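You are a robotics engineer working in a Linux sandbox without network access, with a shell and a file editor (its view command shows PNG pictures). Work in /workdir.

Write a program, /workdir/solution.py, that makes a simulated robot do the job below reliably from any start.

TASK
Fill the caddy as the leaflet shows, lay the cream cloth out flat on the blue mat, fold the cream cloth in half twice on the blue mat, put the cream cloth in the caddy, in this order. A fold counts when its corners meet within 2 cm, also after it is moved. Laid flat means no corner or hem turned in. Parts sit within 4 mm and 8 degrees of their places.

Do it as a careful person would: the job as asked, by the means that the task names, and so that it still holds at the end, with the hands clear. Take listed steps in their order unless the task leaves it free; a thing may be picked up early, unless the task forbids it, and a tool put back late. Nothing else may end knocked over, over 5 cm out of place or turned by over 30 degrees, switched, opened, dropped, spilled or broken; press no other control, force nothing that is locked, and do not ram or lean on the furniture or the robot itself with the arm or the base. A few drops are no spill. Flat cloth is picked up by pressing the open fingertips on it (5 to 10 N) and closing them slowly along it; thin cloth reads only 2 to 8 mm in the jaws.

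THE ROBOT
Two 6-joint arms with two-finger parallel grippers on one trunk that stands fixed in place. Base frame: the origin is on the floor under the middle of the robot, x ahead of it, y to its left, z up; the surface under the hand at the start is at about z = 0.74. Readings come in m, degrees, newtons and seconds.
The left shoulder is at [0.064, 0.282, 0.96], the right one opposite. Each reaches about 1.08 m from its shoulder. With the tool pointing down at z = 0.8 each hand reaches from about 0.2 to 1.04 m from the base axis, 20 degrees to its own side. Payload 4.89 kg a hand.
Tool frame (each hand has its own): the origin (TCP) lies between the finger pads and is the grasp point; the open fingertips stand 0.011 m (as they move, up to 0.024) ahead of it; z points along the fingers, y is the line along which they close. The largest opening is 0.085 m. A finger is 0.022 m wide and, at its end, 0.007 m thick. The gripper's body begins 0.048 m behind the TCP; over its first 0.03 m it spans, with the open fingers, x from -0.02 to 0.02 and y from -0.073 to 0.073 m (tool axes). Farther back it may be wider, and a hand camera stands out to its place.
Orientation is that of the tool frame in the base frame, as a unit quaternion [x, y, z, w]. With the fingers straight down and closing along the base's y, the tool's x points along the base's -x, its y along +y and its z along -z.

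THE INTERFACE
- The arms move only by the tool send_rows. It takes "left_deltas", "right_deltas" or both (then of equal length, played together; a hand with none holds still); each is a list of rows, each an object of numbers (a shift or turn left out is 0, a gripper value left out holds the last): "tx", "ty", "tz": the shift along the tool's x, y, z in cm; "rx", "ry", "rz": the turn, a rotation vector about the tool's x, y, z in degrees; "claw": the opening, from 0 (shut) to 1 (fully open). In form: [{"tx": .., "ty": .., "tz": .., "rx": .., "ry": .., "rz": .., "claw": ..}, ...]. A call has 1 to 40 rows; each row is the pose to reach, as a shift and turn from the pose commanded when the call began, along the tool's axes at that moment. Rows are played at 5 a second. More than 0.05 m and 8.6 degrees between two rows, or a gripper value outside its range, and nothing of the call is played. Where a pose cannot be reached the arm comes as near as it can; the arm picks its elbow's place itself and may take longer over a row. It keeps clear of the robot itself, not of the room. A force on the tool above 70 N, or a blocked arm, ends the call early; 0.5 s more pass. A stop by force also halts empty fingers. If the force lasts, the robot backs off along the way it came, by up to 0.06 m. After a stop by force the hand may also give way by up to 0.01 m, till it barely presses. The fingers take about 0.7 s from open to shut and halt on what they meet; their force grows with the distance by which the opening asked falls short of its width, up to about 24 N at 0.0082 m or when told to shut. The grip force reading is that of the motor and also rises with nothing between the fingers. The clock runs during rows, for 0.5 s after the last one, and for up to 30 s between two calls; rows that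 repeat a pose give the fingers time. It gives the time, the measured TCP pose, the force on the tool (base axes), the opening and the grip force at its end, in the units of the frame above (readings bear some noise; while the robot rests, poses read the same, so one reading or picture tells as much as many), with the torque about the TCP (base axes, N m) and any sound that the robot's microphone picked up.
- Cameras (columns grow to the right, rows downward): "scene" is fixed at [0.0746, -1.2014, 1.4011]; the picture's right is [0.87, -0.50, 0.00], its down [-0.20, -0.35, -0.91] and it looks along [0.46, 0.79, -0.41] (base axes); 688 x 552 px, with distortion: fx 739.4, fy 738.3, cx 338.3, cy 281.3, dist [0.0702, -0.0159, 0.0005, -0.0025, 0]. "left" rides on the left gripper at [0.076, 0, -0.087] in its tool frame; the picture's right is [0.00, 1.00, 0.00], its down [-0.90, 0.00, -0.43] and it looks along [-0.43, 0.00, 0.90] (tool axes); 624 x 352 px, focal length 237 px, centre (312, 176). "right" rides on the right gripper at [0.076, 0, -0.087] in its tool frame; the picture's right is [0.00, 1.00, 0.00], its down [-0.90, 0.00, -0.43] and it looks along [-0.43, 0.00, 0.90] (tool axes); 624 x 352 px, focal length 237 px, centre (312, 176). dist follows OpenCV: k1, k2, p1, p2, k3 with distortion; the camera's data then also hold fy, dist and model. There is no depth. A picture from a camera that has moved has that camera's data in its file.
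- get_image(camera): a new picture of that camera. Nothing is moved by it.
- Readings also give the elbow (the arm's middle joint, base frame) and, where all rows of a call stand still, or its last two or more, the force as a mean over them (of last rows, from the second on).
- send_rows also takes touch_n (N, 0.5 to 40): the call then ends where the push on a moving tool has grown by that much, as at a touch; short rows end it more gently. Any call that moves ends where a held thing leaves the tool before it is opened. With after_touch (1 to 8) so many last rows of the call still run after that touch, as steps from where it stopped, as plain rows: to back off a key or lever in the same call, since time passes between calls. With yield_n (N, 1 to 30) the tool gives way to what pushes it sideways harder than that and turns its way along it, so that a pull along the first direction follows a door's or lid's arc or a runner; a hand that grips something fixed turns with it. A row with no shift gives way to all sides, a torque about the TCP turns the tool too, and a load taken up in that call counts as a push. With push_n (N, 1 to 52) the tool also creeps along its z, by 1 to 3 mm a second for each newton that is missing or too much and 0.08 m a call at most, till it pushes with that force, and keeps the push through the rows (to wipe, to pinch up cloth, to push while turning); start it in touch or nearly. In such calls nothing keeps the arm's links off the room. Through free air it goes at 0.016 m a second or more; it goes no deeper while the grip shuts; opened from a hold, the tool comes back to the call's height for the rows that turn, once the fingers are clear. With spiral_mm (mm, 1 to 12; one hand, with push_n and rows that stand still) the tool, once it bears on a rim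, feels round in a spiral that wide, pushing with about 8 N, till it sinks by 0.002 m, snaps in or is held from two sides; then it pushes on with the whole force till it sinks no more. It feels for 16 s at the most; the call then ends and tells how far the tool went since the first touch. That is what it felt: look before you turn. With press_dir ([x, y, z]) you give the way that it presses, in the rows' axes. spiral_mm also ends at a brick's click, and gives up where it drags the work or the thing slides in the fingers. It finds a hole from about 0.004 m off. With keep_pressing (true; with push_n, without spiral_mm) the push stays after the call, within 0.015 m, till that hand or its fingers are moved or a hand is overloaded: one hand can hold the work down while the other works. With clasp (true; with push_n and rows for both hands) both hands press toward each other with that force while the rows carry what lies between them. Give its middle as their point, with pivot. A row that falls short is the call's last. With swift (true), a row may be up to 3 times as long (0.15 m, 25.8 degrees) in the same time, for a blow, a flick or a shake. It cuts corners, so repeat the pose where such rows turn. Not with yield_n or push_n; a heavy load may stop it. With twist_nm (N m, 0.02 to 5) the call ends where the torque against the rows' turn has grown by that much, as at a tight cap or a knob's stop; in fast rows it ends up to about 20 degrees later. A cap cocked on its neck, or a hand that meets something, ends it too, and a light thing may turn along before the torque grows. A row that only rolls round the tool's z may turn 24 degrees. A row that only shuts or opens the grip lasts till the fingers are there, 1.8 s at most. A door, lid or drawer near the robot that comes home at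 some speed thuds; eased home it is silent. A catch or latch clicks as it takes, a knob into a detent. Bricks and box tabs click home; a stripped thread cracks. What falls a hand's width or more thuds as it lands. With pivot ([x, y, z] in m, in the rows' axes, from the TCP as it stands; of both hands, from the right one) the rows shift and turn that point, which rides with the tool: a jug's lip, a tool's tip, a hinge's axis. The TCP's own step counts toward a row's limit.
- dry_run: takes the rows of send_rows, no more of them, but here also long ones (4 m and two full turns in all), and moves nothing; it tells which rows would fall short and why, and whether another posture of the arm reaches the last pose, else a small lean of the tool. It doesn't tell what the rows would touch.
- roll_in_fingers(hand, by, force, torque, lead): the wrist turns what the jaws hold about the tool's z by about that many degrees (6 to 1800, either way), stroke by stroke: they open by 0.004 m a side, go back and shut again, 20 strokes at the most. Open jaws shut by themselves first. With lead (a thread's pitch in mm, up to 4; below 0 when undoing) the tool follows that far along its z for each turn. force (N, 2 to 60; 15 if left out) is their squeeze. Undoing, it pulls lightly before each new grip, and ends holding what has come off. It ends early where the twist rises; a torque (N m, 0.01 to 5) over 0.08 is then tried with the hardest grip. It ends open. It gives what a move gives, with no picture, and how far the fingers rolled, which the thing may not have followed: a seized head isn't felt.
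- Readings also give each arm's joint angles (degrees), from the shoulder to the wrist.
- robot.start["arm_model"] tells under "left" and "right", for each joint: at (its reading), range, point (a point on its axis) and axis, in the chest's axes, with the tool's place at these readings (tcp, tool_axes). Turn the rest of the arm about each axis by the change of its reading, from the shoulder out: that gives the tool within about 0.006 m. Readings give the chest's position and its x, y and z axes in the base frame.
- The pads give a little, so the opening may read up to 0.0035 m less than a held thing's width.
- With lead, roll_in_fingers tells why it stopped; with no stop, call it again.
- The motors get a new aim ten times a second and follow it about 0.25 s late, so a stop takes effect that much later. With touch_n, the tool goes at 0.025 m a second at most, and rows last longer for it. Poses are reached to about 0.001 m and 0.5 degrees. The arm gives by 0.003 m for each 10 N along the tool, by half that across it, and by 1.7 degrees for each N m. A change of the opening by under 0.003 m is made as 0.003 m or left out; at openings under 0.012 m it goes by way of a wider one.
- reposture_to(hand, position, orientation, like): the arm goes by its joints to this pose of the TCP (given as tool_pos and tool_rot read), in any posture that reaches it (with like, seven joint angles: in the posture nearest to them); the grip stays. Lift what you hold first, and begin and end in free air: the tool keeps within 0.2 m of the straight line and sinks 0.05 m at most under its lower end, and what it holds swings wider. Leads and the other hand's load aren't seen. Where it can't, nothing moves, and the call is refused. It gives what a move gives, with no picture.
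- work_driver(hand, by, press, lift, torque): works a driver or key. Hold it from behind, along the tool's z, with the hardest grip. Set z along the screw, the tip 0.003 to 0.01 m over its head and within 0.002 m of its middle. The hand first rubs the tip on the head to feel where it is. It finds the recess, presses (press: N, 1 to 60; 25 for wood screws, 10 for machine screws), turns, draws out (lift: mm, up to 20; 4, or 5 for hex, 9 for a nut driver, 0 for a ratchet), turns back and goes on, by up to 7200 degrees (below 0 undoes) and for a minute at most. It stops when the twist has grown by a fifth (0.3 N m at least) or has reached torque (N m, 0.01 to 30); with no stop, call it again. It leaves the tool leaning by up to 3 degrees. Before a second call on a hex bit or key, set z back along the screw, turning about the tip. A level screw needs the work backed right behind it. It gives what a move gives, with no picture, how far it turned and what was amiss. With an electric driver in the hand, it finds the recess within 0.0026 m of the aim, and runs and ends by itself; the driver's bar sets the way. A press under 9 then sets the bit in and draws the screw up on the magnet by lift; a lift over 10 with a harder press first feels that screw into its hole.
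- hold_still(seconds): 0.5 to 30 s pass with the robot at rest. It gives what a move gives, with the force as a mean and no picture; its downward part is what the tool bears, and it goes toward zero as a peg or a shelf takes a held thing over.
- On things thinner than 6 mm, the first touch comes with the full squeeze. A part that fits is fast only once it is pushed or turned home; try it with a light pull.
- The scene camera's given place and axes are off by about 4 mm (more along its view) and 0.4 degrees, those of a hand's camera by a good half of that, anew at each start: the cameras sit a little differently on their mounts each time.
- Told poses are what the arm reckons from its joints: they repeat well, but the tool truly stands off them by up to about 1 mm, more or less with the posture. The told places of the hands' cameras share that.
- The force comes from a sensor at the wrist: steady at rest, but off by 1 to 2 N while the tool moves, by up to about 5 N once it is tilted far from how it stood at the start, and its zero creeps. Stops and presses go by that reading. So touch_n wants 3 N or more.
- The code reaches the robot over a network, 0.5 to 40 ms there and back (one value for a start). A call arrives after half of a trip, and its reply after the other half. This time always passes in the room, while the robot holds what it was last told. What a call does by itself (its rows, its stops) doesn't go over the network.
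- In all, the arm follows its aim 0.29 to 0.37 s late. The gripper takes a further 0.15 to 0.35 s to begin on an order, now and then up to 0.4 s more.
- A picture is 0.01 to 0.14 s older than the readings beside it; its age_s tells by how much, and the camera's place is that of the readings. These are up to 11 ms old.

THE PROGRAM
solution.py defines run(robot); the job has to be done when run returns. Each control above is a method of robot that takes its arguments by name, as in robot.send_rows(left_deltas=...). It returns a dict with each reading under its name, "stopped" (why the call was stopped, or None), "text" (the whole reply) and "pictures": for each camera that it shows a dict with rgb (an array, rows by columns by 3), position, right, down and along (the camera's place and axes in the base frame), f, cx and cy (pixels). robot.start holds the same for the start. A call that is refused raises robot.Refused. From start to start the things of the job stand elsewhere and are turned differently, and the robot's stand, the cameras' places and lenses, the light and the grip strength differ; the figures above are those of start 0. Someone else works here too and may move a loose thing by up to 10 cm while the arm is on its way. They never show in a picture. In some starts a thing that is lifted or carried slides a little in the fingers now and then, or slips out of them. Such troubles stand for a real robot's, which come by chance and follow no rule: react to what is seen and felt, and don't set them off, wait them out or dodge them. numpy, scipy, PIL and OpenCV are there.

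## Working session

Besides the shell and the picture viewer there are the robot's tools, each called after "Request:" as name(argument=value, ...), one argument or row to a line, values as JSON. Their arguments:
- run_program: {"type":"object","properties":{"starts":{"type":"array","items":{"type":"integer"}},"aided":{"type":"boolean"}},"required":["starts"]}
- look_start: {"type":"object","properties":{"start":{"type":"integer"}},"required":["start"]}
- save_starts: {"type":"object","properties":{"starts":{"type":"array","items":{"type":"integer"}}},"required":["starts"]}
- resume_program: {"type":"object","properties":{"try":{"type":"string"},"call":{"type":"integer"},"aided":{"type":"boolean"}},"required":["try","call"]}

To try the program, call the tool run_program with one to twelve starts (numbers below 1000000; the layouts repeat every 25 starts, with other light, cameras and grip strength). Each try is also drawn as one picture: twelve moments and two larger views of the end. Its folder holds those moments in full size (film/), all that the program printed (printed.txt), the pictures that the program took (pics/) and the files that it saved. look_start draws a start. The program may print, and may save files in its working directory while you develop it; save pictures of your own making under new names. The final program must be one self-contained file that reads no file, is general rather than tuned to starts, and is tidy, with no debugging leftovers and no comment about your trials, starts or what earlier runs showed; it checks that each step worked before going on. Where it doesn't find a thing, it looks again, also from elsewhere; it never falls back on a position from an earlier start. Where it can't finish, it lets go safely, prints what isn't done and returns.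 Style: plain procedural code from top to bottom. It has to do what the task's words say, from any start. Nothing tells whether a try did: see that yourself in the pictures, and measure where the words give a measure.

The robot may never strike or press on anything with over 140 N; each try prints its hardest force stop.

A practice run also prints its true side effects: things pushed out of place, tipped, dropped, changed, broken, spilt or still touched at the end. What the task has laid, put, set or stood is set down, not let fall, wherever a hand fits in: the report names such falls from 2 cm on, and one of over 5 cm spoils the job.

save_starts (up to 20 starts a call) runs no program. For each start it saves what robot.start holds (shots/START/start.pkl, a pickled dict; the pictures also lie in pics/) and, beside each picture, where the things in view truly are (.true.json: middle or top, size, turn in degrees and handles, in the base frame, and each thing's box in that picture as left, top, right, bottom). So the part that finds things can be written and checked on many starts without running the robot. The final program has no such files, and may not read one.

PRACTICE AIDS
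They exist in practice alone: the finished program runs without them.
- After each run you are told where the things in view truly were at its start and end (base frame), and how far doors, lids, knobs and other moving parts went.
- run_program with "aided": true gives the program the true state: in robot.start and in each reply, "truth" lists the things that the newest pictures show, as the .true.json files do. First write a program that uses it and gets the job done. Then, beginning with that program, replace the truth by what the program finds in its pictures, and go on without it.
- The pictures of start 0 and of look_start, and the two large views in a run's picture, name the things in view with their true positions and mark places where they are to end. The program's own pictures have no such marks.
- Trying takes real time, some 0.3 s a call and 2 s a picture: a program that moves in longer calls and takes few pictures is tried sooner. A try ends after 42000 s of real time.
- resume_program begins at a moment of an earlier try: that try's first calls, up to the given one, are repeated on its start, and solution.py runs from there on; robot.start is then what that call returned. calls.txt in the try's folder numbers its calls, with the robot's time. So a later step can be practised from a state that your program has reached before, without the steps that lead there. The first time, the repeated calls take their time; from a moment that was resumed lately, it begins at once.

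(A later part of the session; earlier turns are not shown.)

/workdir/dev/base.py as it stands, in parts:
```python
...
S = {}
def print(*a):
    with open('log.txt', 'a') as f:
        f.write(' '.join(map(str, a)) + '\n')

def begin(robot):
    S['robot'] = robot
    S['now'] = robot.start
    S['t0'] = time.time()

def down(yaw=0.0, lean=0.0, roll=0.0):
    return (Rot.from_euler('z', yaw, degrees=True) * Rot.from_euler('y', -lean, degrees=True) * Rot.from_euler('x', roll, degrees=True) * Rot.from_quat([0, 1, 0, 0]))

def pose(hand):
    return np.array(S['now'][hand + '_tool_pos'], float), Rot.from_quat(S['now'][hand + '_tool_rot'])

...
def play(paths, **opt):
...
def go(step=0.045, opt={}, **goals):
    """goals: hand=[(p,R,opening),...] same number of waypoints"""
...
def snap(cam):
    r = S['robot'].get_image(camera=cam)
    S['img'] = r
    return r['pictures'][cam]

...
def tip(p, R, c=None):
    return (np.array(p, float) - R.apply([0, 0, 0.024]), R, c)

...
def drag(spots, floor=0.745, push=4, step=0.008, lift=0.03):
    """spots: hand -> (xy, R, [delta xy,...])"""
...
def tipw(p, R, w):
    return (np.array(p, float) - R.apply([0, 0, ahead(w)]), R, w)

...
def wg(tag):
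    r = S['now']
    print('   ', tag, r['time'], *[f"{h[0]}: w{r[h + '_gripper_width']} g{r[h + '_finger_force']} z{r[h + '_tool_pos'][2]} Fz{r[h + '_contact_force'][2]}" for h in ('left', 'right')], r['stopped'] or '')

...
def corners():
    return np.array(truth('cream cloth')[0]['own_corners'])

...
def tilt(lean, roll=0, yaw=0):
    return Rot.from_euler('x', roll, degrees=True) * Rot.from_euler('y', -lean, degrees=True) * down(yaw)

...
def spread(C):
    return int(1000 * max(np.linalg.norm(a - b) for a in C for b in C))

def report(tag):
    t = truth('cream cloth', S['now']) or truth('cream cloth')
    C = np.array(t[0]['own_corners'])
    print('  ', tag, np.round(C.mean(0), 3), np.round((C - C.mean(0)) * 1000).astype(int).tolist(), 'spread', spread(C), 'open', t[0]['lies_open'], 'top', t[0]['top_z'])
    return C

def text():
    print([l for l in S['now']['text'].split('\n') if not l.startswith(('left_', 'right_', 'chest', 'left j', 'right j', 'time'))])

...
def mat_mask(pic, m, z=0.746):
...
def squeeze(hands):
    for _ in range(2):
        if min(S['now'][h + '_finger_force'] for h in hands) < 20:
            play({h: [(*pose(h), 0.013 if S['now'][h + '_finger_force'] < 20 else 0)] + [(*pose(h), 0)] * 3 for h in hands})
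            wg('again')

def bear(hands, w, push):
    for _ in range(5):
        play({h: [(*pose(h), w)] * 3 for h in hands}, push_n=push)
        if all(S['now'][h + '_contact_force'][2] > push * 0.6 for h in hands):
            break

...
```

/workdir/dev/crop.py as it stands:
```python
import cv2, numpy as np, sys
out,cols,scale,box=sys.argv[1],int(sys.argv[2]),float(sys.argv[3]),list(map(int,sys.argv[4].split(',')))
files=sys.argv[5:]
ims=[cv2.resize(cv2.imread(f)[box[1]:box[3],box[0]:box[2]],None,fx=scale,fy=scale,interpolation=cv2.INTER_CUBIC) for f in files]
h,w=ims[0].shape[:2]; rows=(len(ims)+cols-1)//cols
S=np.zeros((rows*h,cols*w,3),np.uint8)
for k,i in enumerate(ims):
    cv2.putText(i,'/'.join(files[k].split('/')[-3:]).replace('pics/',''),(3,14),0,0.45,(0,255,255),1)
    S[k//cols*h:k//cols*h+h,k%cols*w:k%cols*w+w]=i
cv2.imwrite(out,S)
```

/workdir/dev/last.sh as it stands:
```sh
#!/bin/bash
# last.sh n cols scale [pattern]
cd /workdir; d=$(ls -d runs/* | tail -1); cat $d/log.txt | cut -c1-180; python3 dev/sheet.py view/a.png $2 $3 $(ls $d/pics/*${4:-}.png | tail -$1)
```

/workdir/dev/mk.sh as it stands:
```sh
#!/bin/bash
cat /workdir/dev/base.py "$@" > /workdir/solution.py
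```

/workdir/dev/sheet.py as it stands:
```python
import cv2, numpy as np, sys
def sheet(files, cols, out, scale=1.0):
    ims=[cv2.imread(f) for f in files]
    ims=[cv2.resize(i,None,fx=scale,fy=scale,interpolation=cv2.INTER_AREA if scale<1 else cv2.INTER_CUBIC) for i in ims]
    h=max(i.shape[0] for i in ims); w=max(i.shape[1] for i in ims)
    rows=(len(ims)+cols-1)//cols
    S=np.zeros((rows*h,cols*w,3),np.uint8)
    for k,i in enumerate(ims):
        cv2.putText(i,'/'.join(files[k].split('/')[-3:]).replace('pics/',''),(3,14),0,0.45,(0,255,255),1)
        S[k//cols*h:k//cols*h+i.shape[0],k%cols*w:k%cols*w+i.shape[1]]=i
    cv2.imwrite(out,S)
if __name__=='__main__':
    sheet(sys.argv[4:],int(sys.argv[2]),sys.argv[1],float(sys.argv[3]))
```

View /workdir/view/a.png

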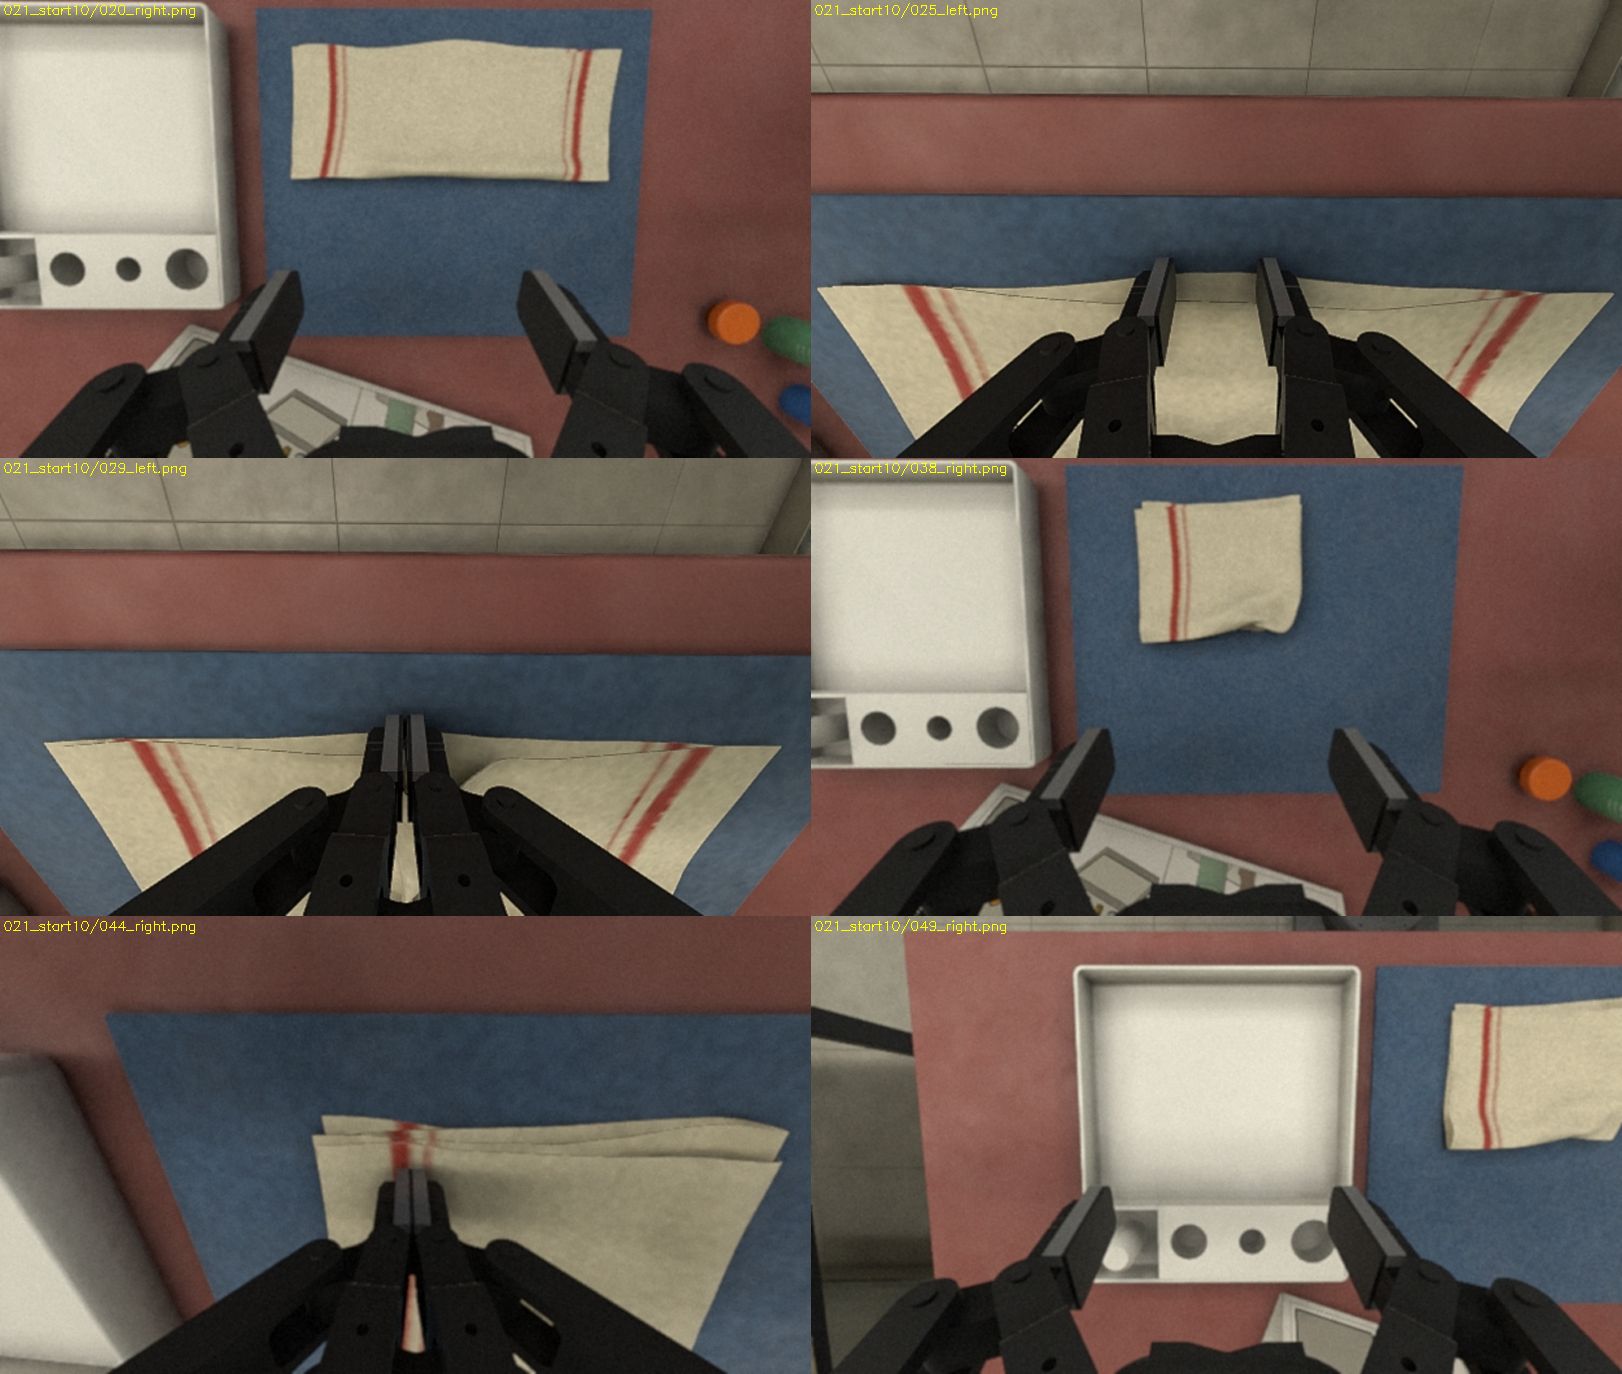

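```bash
cd /workdir
cat >> dev/base.py <<'E'

def runno():
    import os
    return int(os.path.basename(os.getcwd()).split('_')[0])
E
cat > dev/e19.py <<'E'

def run(robot):
    begin(robot)
    roll, gx, w, mode = [(5, 0.04, 0.045, 'hang'), (5, 0.04, 0.045, 'low'), (7, 0.025, 0.055, 'hang')][(runno() - 22) % 3]
    m = np.array([0.675, -0.105])
    S['now'] = robot.hold_still(seconds=0.5)
    X, Y = mat_mask(snap('right'), m)
    report('start')
    x = np.percentile(X[Y < Y.min() + 0.04], 2) + gx
    ye = np.percentile(Y[np.abs(X - x) < 0.012], 0.3)
    R = tilt(0, roll)
    p = np.array([x, ye + w / 2 - 0.006, 0.7465])
    go(right=[tipw(p + [0, 0, 0.05], R, w), tipw(p + [0, 0, 0.004], R, w)])
    bear(['right'], w, 8); wg('bear'); print(S['now']['right_torque'])
    q = pose('right')[0]; s = np.array([0, w / 2, 0]); n = 6
    play(dict(right=[(q + s * (i + 1) / n, R, w * (1 - (i + 1) / n)) for i in range(n)] + [(q + s, R, 0)] * 4), push_n=8)
    wg('edge'); squeeze(['right']); report('edge'); snap('right')
    T = pose('right')[0] - [0, 0, 0.024]
    b = m[:2] + [-0.052, -0.37]
    def one(y, z, c=0, roll=0, x=b[0] - 0.07 + gx): return tip([x, y, z], tilt(0, roll), c)
    if mode == 'low':
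        go(right=[one(T[1] - 0.01, 0.77, x=T[0]), one(b[1] + 0.17, 0.81, 0, 10), one(b[1] + 0.10, 0.81, 0, 10), one(b[1] + 0.03, 0.79, 0, 10)], step=0.015)
        report('over'); snap('scene')
        go(right=[one(b[1] - 0.02, 0.775, 0, 10), one(b[1] - 0.06, 0.752, 0, 0)], step=0.015)
    else:
        go(right=[one(T[1] + 0.01, 0.80, x=T[0]), one(T[1] + 0.06, 0.88, x=T[0]), one(T[1] + 0.08, 0.94, x=T[0]), one(b[1] + 0.09, 0.94)], step=0.02)
        report('hang'); snap('scene')
        go(right=[one(b[1] + 0.09, 0.885), one(b[1] - 0.02, 0.79, 0, 10), one(b[1] - 0.06, 0.752, 0, 0)], step=0.015)
    report('laid'); text(); snap('right')
    y = b[1] - 0.06
    go(right=[one(y, 0.752, 0.03)] * 3 + [one(y, 0.79, 0.03), one(y, 0.85, 0.03)], step=0.015)
    go(right=([b[0] + 0.02, b[1], 0.90], down(0, -20), 0.085))
    report('end'); snap('right')
E
dev/mk.sh dev/e19.py
```

```text
(no output)
```

Request:
resume_program(
  try="021_start10",
  call=28,
  aided=true,
)

```text
start 10: the program ran to its end; ended at 96 s after 14 calls; force stops 0; side effects: none; picture: runs/022_start10/film.png
truly, at the start (base frame, m): blue starch bottle middle [0.935, 0.313, 0.803], turned -83.0 degrees; yellow stain stick middle [0.968, 0.056, 0.786], turned -118.0 degrees; round clothes brush middle [0.963, 0.16, 0.793], turned -173.0 degrees; green lint roll middle [0.853, 0.287, 0.79], turned 57.0 degrees; orange stopper middle [0.831, 0.209, 0.752], turned -70.0 degrees; cream cloth middle [0.591, 0.257, 0.741], its own corners [[0.437, 0.417, 0.719], [0.464, 0.079, 0.741], [0.745, 0.101, 0.746], [0.709, 0.44, 0.741]], 100% lying open; blue mat top [0.675, -0.105, 0.744], turned -90.0 degrees; caddy top [0.623, -0.475, 0.744], turned -90.0 degrees; caddy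 middle [0.66, -0.475, 0.772], turned -90.0 degrees
truly, at the end (base frame, m): blue starch bottle middle [0.935, 0.313, 0.803], turned -83.0 degrees; yellow stain stick middle [0.968, 0.056, 0.786], turned -118.0 degrees; round clothes brush middle [0.963, 0.16, 0.793], turned -173.0 degrees; green lint roll middle [0.853, 0.287, 0.79], turned 57.0 degrees; orange stopper middle [0.831, 0.209, 0.752], turned -70.0 degrees; cream cloth middle [0.611, -0.398, 0.757], its own corners [[0.528, -0.244, 0.745], [0.571, -0.558, 0.748], [0.567, -0.552, 0.746], [0.559, -0.263, 0.754]], 42% lying open; blue mat top [0.675, -0.105, 0.744], turned -90.0 degrees; caddy top [0.623, -0.475, 0.744], turned -90.0 degrees; caddy middle [0.66, -0.475, 0.772], turned -90.0 degrees; leaflet middle [1.0, -0.237, 0.873], turned -109.0 degrees
```

```bash
cd /workdir; dev/last.sh 4 2 1.0
```

```text
   start [ 0.541 -0.238  0.746] [[-8, 3, -1], [4, -1, 2], [1, -4, 1], [2, 1, 0]] spread 13 open 0.27 top 0.771
    bear 74.6 l: w0.0848 g0.1 z0.9999 Fz0.2 r: w0.046 g1.1 z0.7677 Fz9.3 
[-0.23, 0.1, -0.02]
    edge 77.3 l: w0.0848 g0.1 z0.9999 Fz0.5 r: w0.0076 g4.1 z0.7703 Fz7.7 
    again 80.5 l: w0.0848 g0.1 z0.9998 Fz0.7 r: w0.0032 g31.7 z0.7721 Fz3.8 
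   edge [ 0.546 -0.214  0.748] [[-9, -11, -4], [3, 1, 4], [1, 3, 1], [6, 6, -3]] spread 22 open 0.25 top 0.768
   hang [ 0.557 -0.319  0.844] [[-24, 76, -99], [12, -74, 98], [9, -69, 92], [5, 67, -89]] spread 250 open 0.26 top 0.952
   laid [ 0.556 -0.397  0.753] [[-28, 153, -8], [13, -146, 6], [11, -141, 0], [3, 134, 1]] spread 302 open 0.41 top 0.779
[]
   end [ 0.556 -0.404  0.748] [[-28, 160, -3], [15, -154, 0], [11, -148, -2], [3, 141, 6]] spread 316 open 0.42 top 0.779
```

View /workdir/view/a.png

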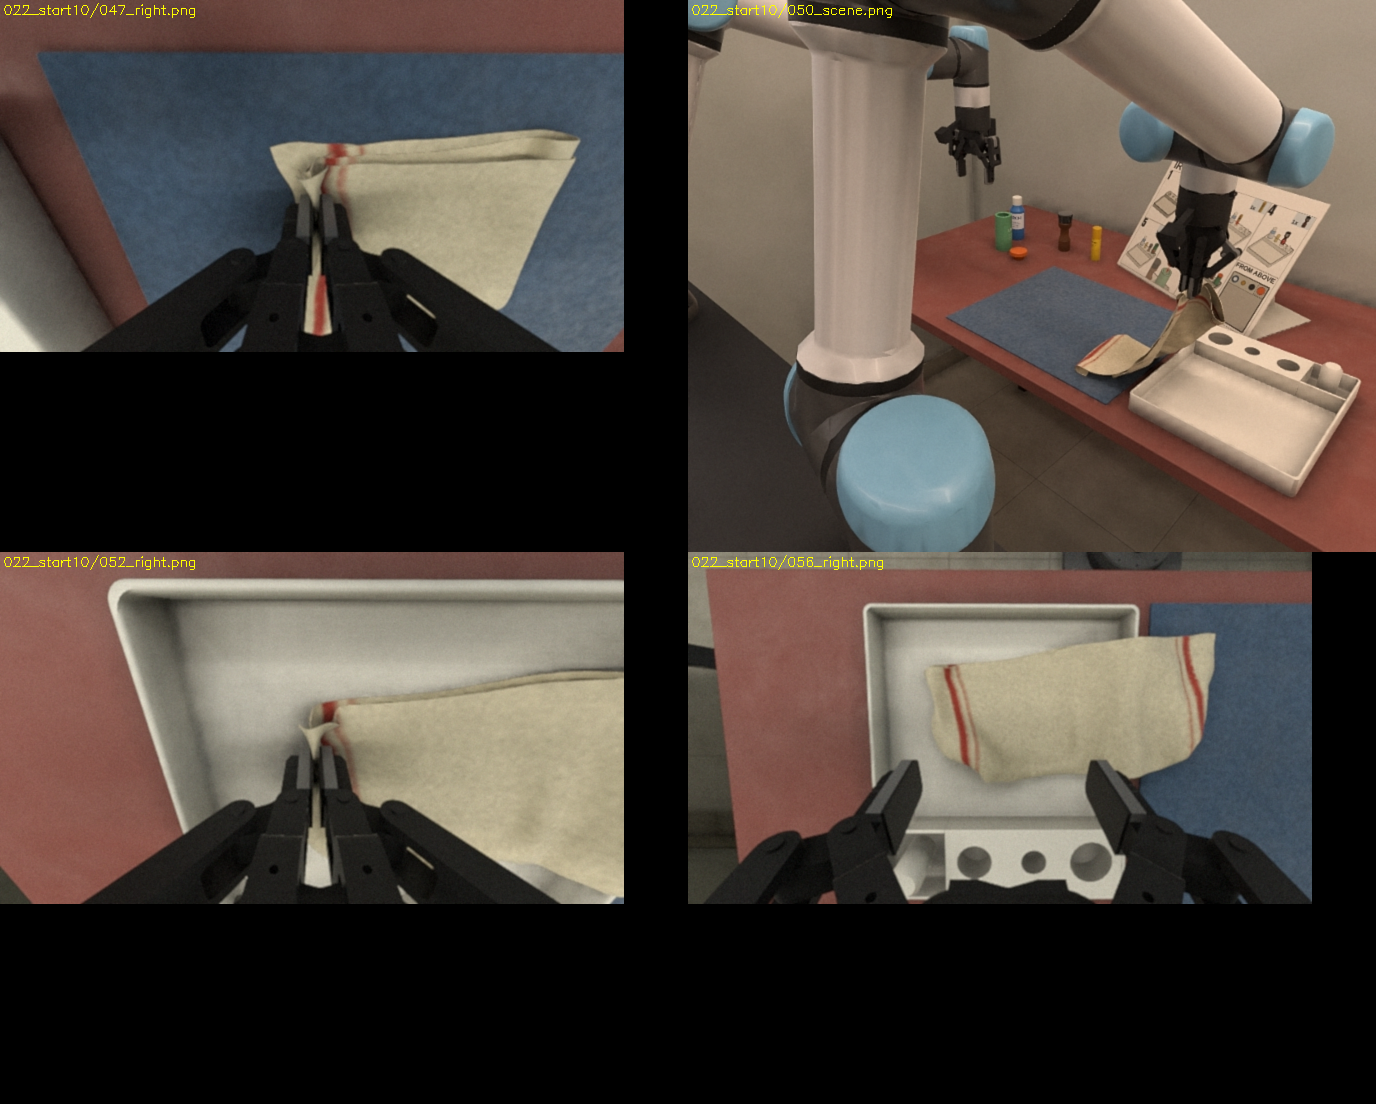

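```bash
cd /workdir; python3 - <<'E'
s=open('dev/e19.py').read()
s=s.replace("[(5, 0.04, 0.045, 'hang'), (5, 0.04, 0.045, 'low'), (7, 0.025, 0.055, 'hang')][(runno() - 22) % 3]","[(3, 0.04, 0.05, 'hang'), (3, 0.035, 0.065, 'low'), (2, 0.03, 0.06, 'hang')][(runno() - 23) % 3]")
a=s.index("    bear(['right'], w, 8)"); b=s.index("    T = pose")
s=s[:a]+'''    bear(['right'], w, 8)
    for _ in range(4):
        F, Q = S['now']['right_contact_force'], S['now']['right_torque']
        arm = (Q[0] - 0.02 * F[1]) / F[2] / (w / 2 + 0.003)
        print('bear', roll, F, Q, round(arm, 2), pose('right')[0])
        if abs(arm) < 0.5:
            break
        roll += 1.0 * np.sign(arm)
        R = tilt(0, roll)
        play(dict(right=[(pose('right')[0], R, w)] * 4), push_n=8)
    q = pose('right')[0]; s = np.array([0, 0.5, 0]); n = 5
    ws = np.linspace(w, 0.016, n + 1)[1:]
    play(dict(right=[(q + s * (w - c), R, c) for c in ws] + [(q + s * (w - 0.016), R, 0.016)] * 2), push_n=8)
    wg('part'); print(S['now']['right_torque']); report('part'); snap('right')
    q = pose('right')[0]
    play(dict(right=[(q + [0, 0.002, 0], R, 0)] * 5), push_n=5)
    wg('edge'); report('edge'); snap('right')
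'''+s[b:]
s=s.replace("        report('hang'); snap('scene')\n","        report('hang'); wg('hang'); snap('scene')\n        if spread(corners()) > 100: return\n")
s=s.replace("        report('over'); snap('scene')\n","        report('over'); wg('over'); snap('scene')\n        if spread(corners()) > 100: return\n")
open('dev/e19.py','w').write(s)
E
dev/mk.sh dev/e19.py
```

```text
(no output)
```

Request:
resume_program(
  try="021_start10",
  call=28,
  aided=true,
)

```text
start 10: the program ran to its end; ended at 84 s after 10 calls; force stops 0; side effects: pressing cloth is still touched; picture: runs/023_start10/film.png
truly, at the start (base frame, m): blue starch bottle middle [0.935, 0.313, 0.803], turned -83.0 degrees; yellow stain stick middle [0.968, 0.056, 0.786], turned -118.0 degrees; round clothes brush middle [0.963, 0.16, 0.793], turned -173.0 degrees; green lint roll middle [0.853, 0.287, 0.79], turned 57.0 degrees; orange stopper middle [0.831, 0.209, 0.752], turned -70.0 degrees; cream cloth middle [0.591, 0.257, 0.741], its own corners [[0.437, 0.417, 0.719], [0.464, 0.079, 0.741], [0.745, 0.101, 0.746], [0.709, 0.44, 0.741]], 100% lying open; blue mat top [0.675, -0.105, 0.744], turned -90.0 degrees; caddy top [0.623, -0.475, 0.744], turned -90.0 degrees; caddy middle [0.66, -0.475, 0.772], turned -90.0 degrees
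truly, at the end (base frame, m): blue starch bottle middle [0.935, 0.313, 0.803], turned -83.0 degrees; yellow stain stick middle [0.968, 0.056, 0.786], turned -118.0 degrees; round clothes brush middle [0.963, 0.16, 0.793], turned -173.0 degrees; green lint roll middle [0.853, 0.287, 0.79], turned 57.0 degrees; orange stopper middle [0.831, 0.209, 0.752], turned -70.0 degrees; cream cloth middle [0.606, -0.34, 0.82], its own corners [[0.525, -0.231, 0.745], [0.57, -0.392, 0.948], [0.566, -0.387, 0.945], [0.542, -0.241, 0.744]], 25% lying open; blue mat top [0.675, -0.105, 0.744], turned -90.0 degrees; caddy top [0.623, -0.475, 0.744], turned -90.0 degrees; caddy middle [0.66, -0.475, 0.772], turned -90.0 degrees; leaflet middle [1.0, -0.237, 0.873], turned -109.0 degrees
```

Request:
resume_program(
  try="021_start10",
  call=28,
  aided=true,
)

```text
start 10: the program ran to its end; ended at 92 s after 16 calls; force stops 0; side effects: none; picture: runs/024_start10/film.png
truly, at the start (base frame, m): blue starch bottle middle [0.935, 0.313, 0.803], turned -83.0 degrees; yellow stain stick middle [0.968, 0.056, 0.786], turned -118.0 degrees; round clothes brush middle [0.963, 0.16, 0.793], turned -173.0 degrees; green lint roll middle [0.853, 0.287, 0.79], turned 57.0 degrees; orange stopper middle [0.831, 0.209, 0.752], turned -70.0 degrees; cream cloth middle [0.591, 0.257, 0.741], its own corners [[0.437, 0.417, 0.719], [0.464, 0.079, 0.741], [0.745, 0.101, 0.746], [0.709, 0.44, 0.741]], 100% lying open; blue mat top [0.675, -0.105, 0.744], turned -90.0 degrees; caddy top [0.623, -0.475, 0.744], turned -90.0 degrees; caddy middle [0.66, -0.475, 0.772], turned -90.0 degrees
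truly, at the end (base frame, m): blue starch bottle middle [0.935, 0.313, 0.803], turned -83.0 degrees; yellow stain stick middle [0.968, 0.056, 0.786], turned -118.0 degrees; round clothes brush middle [0.963, 0.16, 0.793], turned -173.0 degrees; green lint roll middle [0.853, 0.287, 0.79], turned 57.0 degrees; orange stopper middle [0.831, 0.209, 0.752], turned -70.0 degrees; cream cloth middle [0.616, -0.482, 0.752], its own corners [[0.556, -0.552, 0.747], [0.57, -0.56, 0.748], [0.567, -0.558, 0.746], [0.566, -0.553, 0.746]], 22% lying open; blue mat top [0.675, -0.105, 0.744], turned -90.0 degrees; caddy top [0.623, -0.475, 0.744], turned -90.0 degrees; caddy middle [0.66, -0.475, 0.772], turned -90.0 degrees; leaflet middle [1.0, -0.237, 0.873], turned -109.0 degrees
```

```bash
cd /workdir; cat runs/023*/log.txt runs/024*/log.txt | cut -c1-170; ls runs/02[34]*/pics/*.png
```

```text
   start [ 0.541 -0.238  0.746] [[-8, 3, -1], [4, -1, 2], [1, -4, 1], [2, 1, 0]] spread 13 open 0.27 top 0.771
bear 3 [-3.0, -1.2, 8.7] [-0.12, 0.07, -0.05] -0.39 [ 0.5726 -0.2231  0.7661]
    part 76.7 l: w0.0848 g0.1 z0.9997 Fz0.3 r: w0.0144 g0.7 z0.77 Fz7.2 
[0.02, 0.05, 0.0]
   part [ 0.546 -0.216  0.754] [[-5, -4, 0], [5, -3, 1], [-1, 3, 1], [3, 5, -1]] spread 12 open 0.24 top 0.767
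    edge 78.5 l: w0.0848 g0.1 z0.9997 Fz0.0 r: w0.0068 g5.7 z0.7703 Fz6.3 
   edge [ 0.547 -0.208  0.756] [[-4, -5, 0], [3, -4, 1], [-2, 4, 0], [2, 5, -2]] spread 11 open 0.24 top 0.768
   hang [ 0.551 -0.313  0.845] [[-26, 82, -100], [19, -79, 103], [15, -74, 100], [-9, 72, -101]] spread 262 open 0.25 top 0.959
    hang 84.4 l: w0.0848 g0.0 z0.9997 Fz-0.3 r: w0.0064 g4.1 z0.9612 Fz0.0 
   start [ 0.541 -0.238  0.746] [[-8, 3, -1], [4, -1, 2], [1, -4, 1], [2, 1, 0]] spread 13 open 0.27 top 0.771
bear 3 [0.2, -0.9, 7.6] [-0.23, 0.12, 0.0] -0.79 [ 0.5679 -0.2156  0.7631]
bear 2.0 [-1.1, -1.3, 7.9] [-0.09, 0.06, -0.01] -0.23 [ 0.568  -0.2155  0.7628]
    part 78.2 l: w0.0848 g0.1 z0.9995 Fz-0.2 r: w0.0152 g0.8 z0.7704 Fz7.5 
[0.05, 0.06, 0.02]
   part [ 0.542 -0.201  0.748] [[-8, -4, -1], [3, 2, 1], [1, 2, 1], [5, -1, -2]] spread 13 open 0.23 top 0.769
    edge 80.0 l: w0.0848 g0.0 z0.9995 Fz-0.1 r: w0.0072 g8.4 z0.7706 Fz5.1 
   edge [ 0.543 -0.196  0.75 ] [[-9, -3, 0], [3, 2, 2], [1, 2, 3], [4, 0, -3]] spread 13 open 0.23 top 0.772
   over [ 0.562 -0.448  0.79 ] [[-8, -1, -4], [4, -1, 2], [1, 1, 3], [2, 1, 0]] spread 14 open 0.18 top 0.813
    over 84.7 l: w0.0848 g0.1 z0.9995 Fz-0.1 r: w0.006 g4.3 z0.8112 Fz0.2 
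   laid [ 0.562 -0.539  0.755] [[-8, -2, -5], [5, 1, 2], [2, 1, 3], [2, 2, 0]] spread 15 open 0.2 top 0.778
[]
   end [ 0.565 -0.556  0.747] [[-9, 4, 0], [5, -4, 1], [2, -2, -1], [1, 3, -1]] spread 16 open 0.22 top 0.774
runs/023_start10/pics/040_right.png
runs/023_start10/pics/042_right.png
runs/023_start10/pics/047_right.png
runs/023_start10/pics/049_right.png
runs/023_start10/pics/052_scene.png
runs/024_start10/pics/040_right.png
runs/024_start10/pics/042_right.png
runs/024_start10/pics/048_right.png
runs/024_start10/pics/050_right.png
runs/024_start10/pics/053_scene.png
runs/024_start10/pics/055_right.png
runs/024_start10/pics/059_right.png
```

```bash
cd /workdir; python3 dev/crop.py view/a.png 3 1.5 130,60,500,330 runs/023*/pics/04[79]_right.png runs/024*/pics/0{48,50,55,59}_right.png
```

```text
(no output)
```

View /workdir/view/a.png

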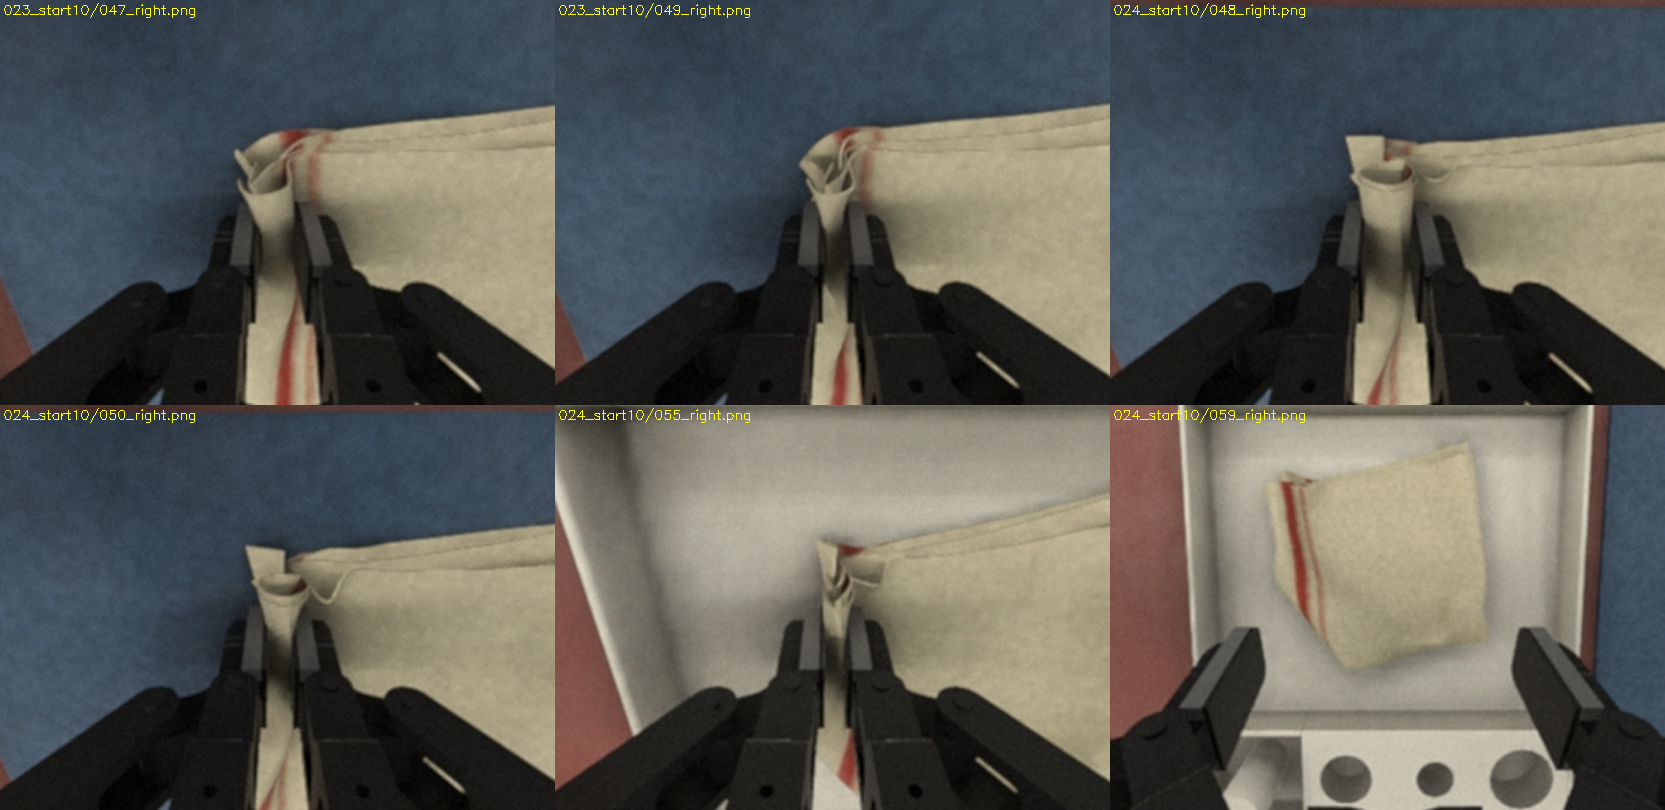

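```bash
cd /workdir
python3 - <<'E'
s=open('dev/e19.py').read()
s=s.replace("[(3, 0.04, 0.05, 'hang'), (3, 0.035, 0.065, 'low'), (2, 0.03, 0.06, 'hang')][(runno() - 23) % 3]","[(2.5, 0.045, 0.055, 'hang'), (2, 0.06, 0.06, 'low'), (2, 0.03, 0.06, 'hang')][(runno() - 25) % 3]")
s=s.replace("""    play(dict(right=[(q + [0, 0.002, 0], R, 0)] * 5), push_n=5)
""","""    if runno() == 25:
        play(dict(right=[(q + [0, 0, 0.0007], R, None)] * 2)); wg('unloaded')
        play(dict(right=[(q + [0, 0, 0.0007], R, 0)] * 5))
    else:
        play(dict(right=[(q + [0, 0.002, 0], R, 0.002)] * 5), push_n=3); wg('2mm')
        play(dict(right=[(*pose('right'), 0)] * 4))
""")
s=s.replace("""    go(right=[one(y, 0.752, 0.03)] * 3 + [one(y, 0.79, 0.03), one(y, 0.85, 0.03)], step=0.015)""","""    go(right=[one(y, 0.751, 0.016)] * 2 + [tipw([b[0] - 0.07 + gx, y - (c - 0.016) / 2, 0.751], down(), c) for c in (0.026, 0.036, 0.046, 0.056, 0.056)] + [one(y - 0.02, 0.79, 0.056), one(y - 0.02, 0.85, 0.056)], step=0.015)""")
open('dev/e19.py','w').write(s)
E
dev/mk.sh dev/e19.py
```

```text
(no output)
```

Request:
resume_program(
  try="021_start10",
  call=28,
  aided=true,
)

```text
start 10: the program ran to its end; ended at 86 s after 11 calls; force stops 0; side effects: pressing cloth is still touched; picture: runs/025_start10/film.png
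truly, at the start (base frame, m): blue starch bottle middle [0.935, 0.313, 0.803], turned -83.0 degrees; yellow stain stick middle [0.968, 0.056, 0.786], turned -118.0 degrees; round clothes brush middle [0.963, 0.16, 0.793], turned -173.0 degrees; green lint roll middle [0.853, 0.287, 0.79], turned 57.0 degrees; orange stopper middle [0.831, 0.209, 0.752], turned -70.0 degrees; cream cloth middle [0.591, 0.257, 0.741], its own corners [[0.437, 0.417, 0.719], [0.464, 0.079, 0.741], [0.745, 0.101, 0.746], [0.709, 0.44, 0.741]], 100% lying open; blue mat top [0.675, -0.105, 0.744], turned -90.0 degrees; caddy top [0.623, -0.475, 0.744], turned -90.0 degrees; caddy middle [0.66, -0.475, 0.772], turned -90.0 degrees
truly, at the end (base frame, m): blue starch bottle middle [0.935, 0.313, 0.803], turned -83.0 degrees; yellow stain stick middle [0.968, 0.056, 0.786], turned -118.0 degrees; round clothes brush middle [0.963, 0.16, 0.793], turned -173.0 degrees; green lint roll middle [0.853, 0.287, 0.79], turned 57.0 degrees; orange stopper middle [0.831, 0.209, 0.752], turned -70.0 degrees; cream cloth middle [0.609, -0.379, 0.862], its own corners [[0.522, -0.375, 0.771], [0.578, -0.399, 0.948], [0.57, -0.396, 0.949], [0.575, -0.397, 0.943]], 11% lying open; blue mat top [0.675, -0.105, 0.744], turned -90.0 degrees; caddy top [0.623, -0.475, 0.744], turned -90.0 degrees; caddy middle [0.66, -0.475, 0.772], turned -90.0 degrees; leaflet middle [1.0, -0.237, 0.873], turned -109.0 degrees
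```

Request:
resume_program(
  try="021_start10",
  call=28,
  aided=true,
)

```text
start 10: the program ran to its end; ended at 94 s after 16 calls; force stops 0; side effects: none; picture: runs/026_start10/film.png
truly, at the start (base frame, m): blue starch bottle middle [0.935, 0.313, 0.803], turned -83.0 degrees; yellow stain stick middle [0.968, 0.056, 0.786], turned -118.0 degrees; round clothes brush middle [0.963, 0.16, 0.793], turned -173.0 degrees; green lint roll middle [0.853, 0.287, 0.79], turned 57.0 degrees; orange stopper middle [0.831, 0.209, 0.752], turned -70.0 degrees; cream cloth middle [0.591, 0.257, 0.741], its own corners [[0.437, 0.417, 0.719], [0.464, 0.079, 0.741], [0.745, 0.101, 0.746], [0.709, 0.44, 0.741]], 100% lying open; blue mat top [0.675, -0.105, 0.744], turned -90.0 degrees; caddy top [0.623, -0.475, 0.744], turned -90.0 degrees; caddy middle [0.66, -0.475, 0.772], turned -90.0 degrees
truly, at the end (base frame, m): blue starch bottle middle [0.935, 0.313, 0.803], turned -83.0 degrees; yellow stain stick middle [0.968, 0.056, 0.786], turned -118.0 degrees; round clothes brush middle [0.963, 0.16, 0.793], turned -173.0 degrees; green lint roll middle [0.853, 0.287, 0.79], turned 57.0 degrees; orange stopper middle [0.831, 0.209, 0.752], turned -70.0 degrees; cream cloth middle [0.625, -0.49, 0.751], its own corners [[0.561, -0.556, 0.746], [0.572, -0.568, 0.749], [0.574, -0.569, 0.746], [0.572, -0.56, 0.747]], 24% lying open; blue mat top [0.675, -0.105, 0.744], turned -90.0 degrees; caddy top [0.623, -0.475, 0.744], turned -90.0 degrees; caddy middle [0.66, -0.475, 0.772], turned -90.0 degrees; leaflet middle [1.0, -0.237, 0.873], turned -109.0 degrees
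```

```bash
cd /workdir; cat runs/025*/log.txt runs/026*/log.txt | cut -c1-170; python3 dev/crop.py view/a.png 3 1.2 130,30,500,330 $(ls runs/025*/pics/*_right.png | tail -3) $(ls runs/026*/pics/*_right.png | tail -3)
```

```text
   start [ 0.541 -0.238  0.746] [[-8, 3, -1], [4, -1, 2], [1, -4, 1], [2, 1, 0]] spread 13 open 0.27 top 0.771
bear 2.5 [-1.2, -0.6, 7.8] [-0.05, 0.13, -0.02] -0.16 [ 0.5776 -0.2207  0.765 ]
    part 76.7 l: w0.0848 g0.1 z0.9996 Fz0.1 r: w0.0164 g1.2 z0.7698 Fz8.0 
[0.0, 0.04, 0.01]
   part [ 0.546 -0.213  0.754] [[-7, 5, -7], [3, -3, 2], [0, -1, 3], [5, -2, 1]] spread 16 open 0.24 top 0.768
    unloaded 77.9 l: w0.0848 g0.0 z0.9996 Fz0.0 r: w0.0164 g0.7 z0.7699 Fz7.6 
    edge 79.6 l: w0.0848 g0.1 z0.9995 Fz-0.1 r: w0.0068 g22.1 z0.7701 Fz5.2 
   edge [ 0.548 -0.211  0.753] [[-8, 4, -7], [6, -3, 3], [0, -1, 4], [4, -1, 0]] spread 18 open 0.23 top 0.769
   hang [ 0.562 -0.388  0.905] [[-39, 29, -126], [16, -11, 43], [9, -8, 44], [13, -9, 38]] spread 182 open 0.12 top 0.96
    hang 85.5 l: w0.0848 g0.1 z0.9995 Fz-0.2 r: w0.006 g20.7 z0.962 Fz0.2 
   start [ 0.541 -0.238  0.746] [[-8, 3, -1], [4, -1, 2], [1, -4, 1], [2, 1, 0]] spread 13 open 0.27 top 0.771
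bear 2 [-2.0, -0.7, 7.6] [-0.09, 0.12, -0.01] -0.3 [ 0.5927 -0.217   0.7639]
    part 76.7 l: w0.0848 g0.1 z0.9996 Fz0.0 r: w0.0156 g1.1 z0.7697 Fz9.2 
[0.11, 0.1, 0.02]
   part [ 0.551 -0.22   0.753] [[-9, 5, 4], [4, -2, 0], [3, -4, -4], [2, 1, -1]] spread 16 open 0.23 top 0.77
    2mm 79.1 l: w0.0848 g0.1 z0.9995 Fz-0.4 r: w0.0048 g10.9 z0.7703 Fz5.3 
    edge 80.8 l: w0.0848 g0.0 z0.9995 Fz-0.4 r: w0.004 g31.5 z0.7703 Fz5.0 
   edge [ 0.554 -0.213  0.75 ] [[-12, 1, -1], [4, -3, 1], [4, -4, -2], [2, 6, 1]] spread 16 open 0.22 top 0.771
   over [ 0.571 -0.465  0.789] [[-13, 4, -3], [5, -3, 0], [5, -3, -3], [2, 3, 7]] spread 19 open 0.19 top 0.813
    over 85.6 l: w0.0848 g0.1 z0.9995 Fz0.0 r: w0.004 g31.6 z0.8122 Fz-0.1 
   laid [ 0.572 -0.555  0.756] [[-11, 2, -3], [5, -3, 0], [5, -4, -3], [2, 4, 6]] spread 17 open 0.22 top 0.777
[]
   end [ 0.57  -0.563  0.747] [[-9, 7, -1], [2, -5, 2], [4, -6, -1], [2, 3, 0]] spread 18 open 0.24 top 0.771
```

View /workdir/view/a.png

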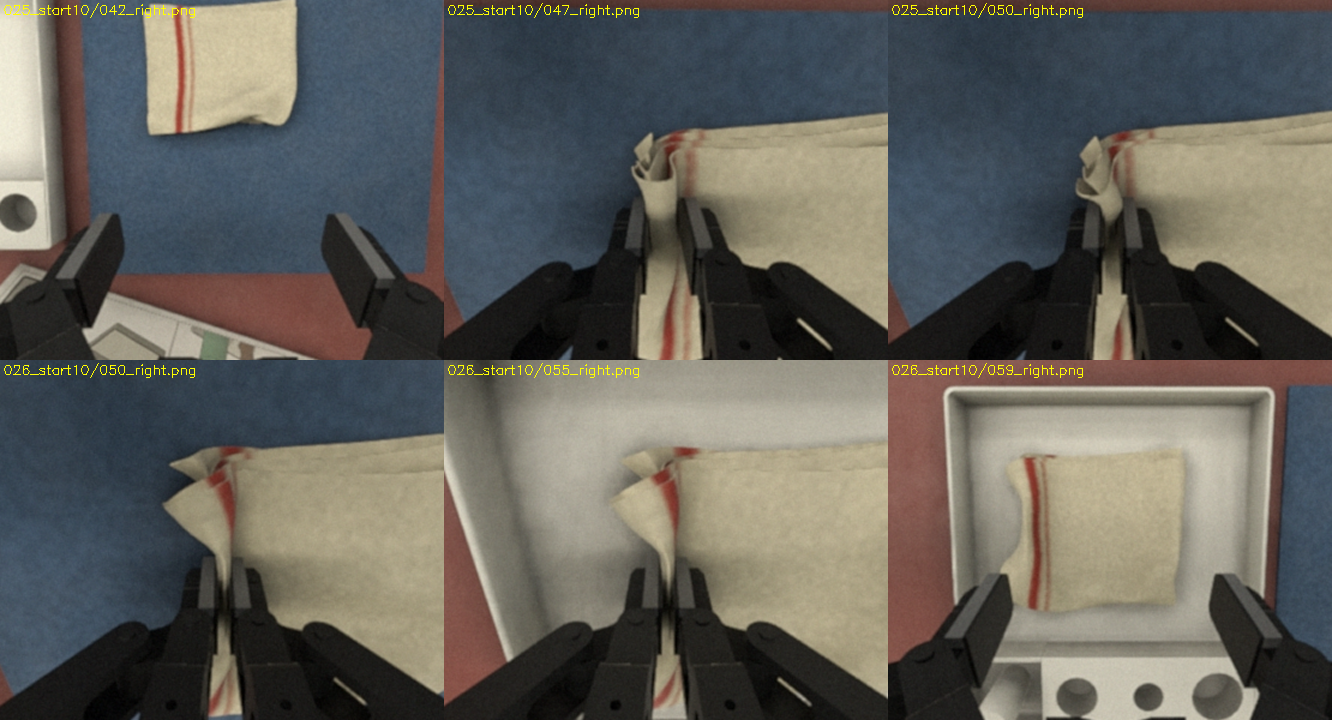

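```bash
cd /workdir
cat shots/0/pics/*scene.true.json | head -c 2500; ls shots/0 shots/0/pics; python3 dev/sheet.py view/a.png 2 1.3 runs/003_start0/pics/00{2,5,9}_right.png runs/024_start10/pics/059_right.png
```

```text
{"time_s": 0.0, "things": [{"name": "blue starch bottle", "centre": [0.763, 0.145, 0.803], "size": [0.042, 0.042, 0.126], "yaw": -95.0, "tilt": 0, "foot_top_z": [0.74, 0.866], "box": [293, 222, 312, 280]}, {"name": "yellow stain stick", "centre": [0.696, 0.334, 0.787], "size": [0.024, 0.024, 0.092], "yaw": -57.0, "tilt": 1, "foot_top_z": [0.74, 0.833], "box": [234, 217, 246, 257]}, {"name": "round clothes brush", "centre": [0.938, 0.296, 0.793], "size": [0.04, 0.04, 0.106], "yaw": -40.0, "tilt": 0, "foot_top_z": [0.74, 0.846], "box": [329, 199, 346, 244]}, {"name": "green lint roll", "centre": [0.872, 0.211, 0.79], "size": [0.046, 0.044, 0.1], "yaw": 38.0, "tilt": 0, "foot_top_z": [0.74, 0.84], "box": [320, 215, 341, 262]}, {"name": "orange stopper", "centre": [0.758, 0.224, 0.752], "size": [0.047, 0.047, 0.025], "yaw": -1.0, "tilt": 0, "foot_top_z": [0.74, 0.765], "box": [275, 252, 294, 268]}, {"name": "cream cloth", "centre": [0.574, 0.237, 0.74], "corners": [[0.446, 0.09, 0.697], [0.691, 0.053, 0.745], [0.725, 0.392, 0.741], [0.449, 0.427, 0.741]], "top_z": 0.745, "own_corners": [[0.449, 0.427, 0.741], [0.446, 0.09, 0.697], [0.691, 0.053, 0.745], [0.725, 0.392, 0.741]], "lies_open": 0.99, "box": [127, 247, 293, 339]}, {"name": "blue mat", "top": [0.675, -0.105, 0.744], "size": [0.42, 0.36], "yaw": -90.0}, {"name": "caddy", "top": [0.623, -0.475, 0.744], "size": [0.248, 0.214], "yaw": -90.0}, {"name": "caddy", "centre": [0.66, -0.475, 0.772], "size": [0.26, 0.3, 0.064], "yaw": -90.0, "tilt": 0, "foot_top_z": [0.74, 0.804], "box": [305, 352, 573, 520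]}]}shots/0:
pics
start.pkl

shots/0/pics:
000_left.json
000_left.png
000_left.true.json
000_right.json
000_right.png
000_right.true.json
000_scene.json
000_scene.png
000_scene.true.json
```

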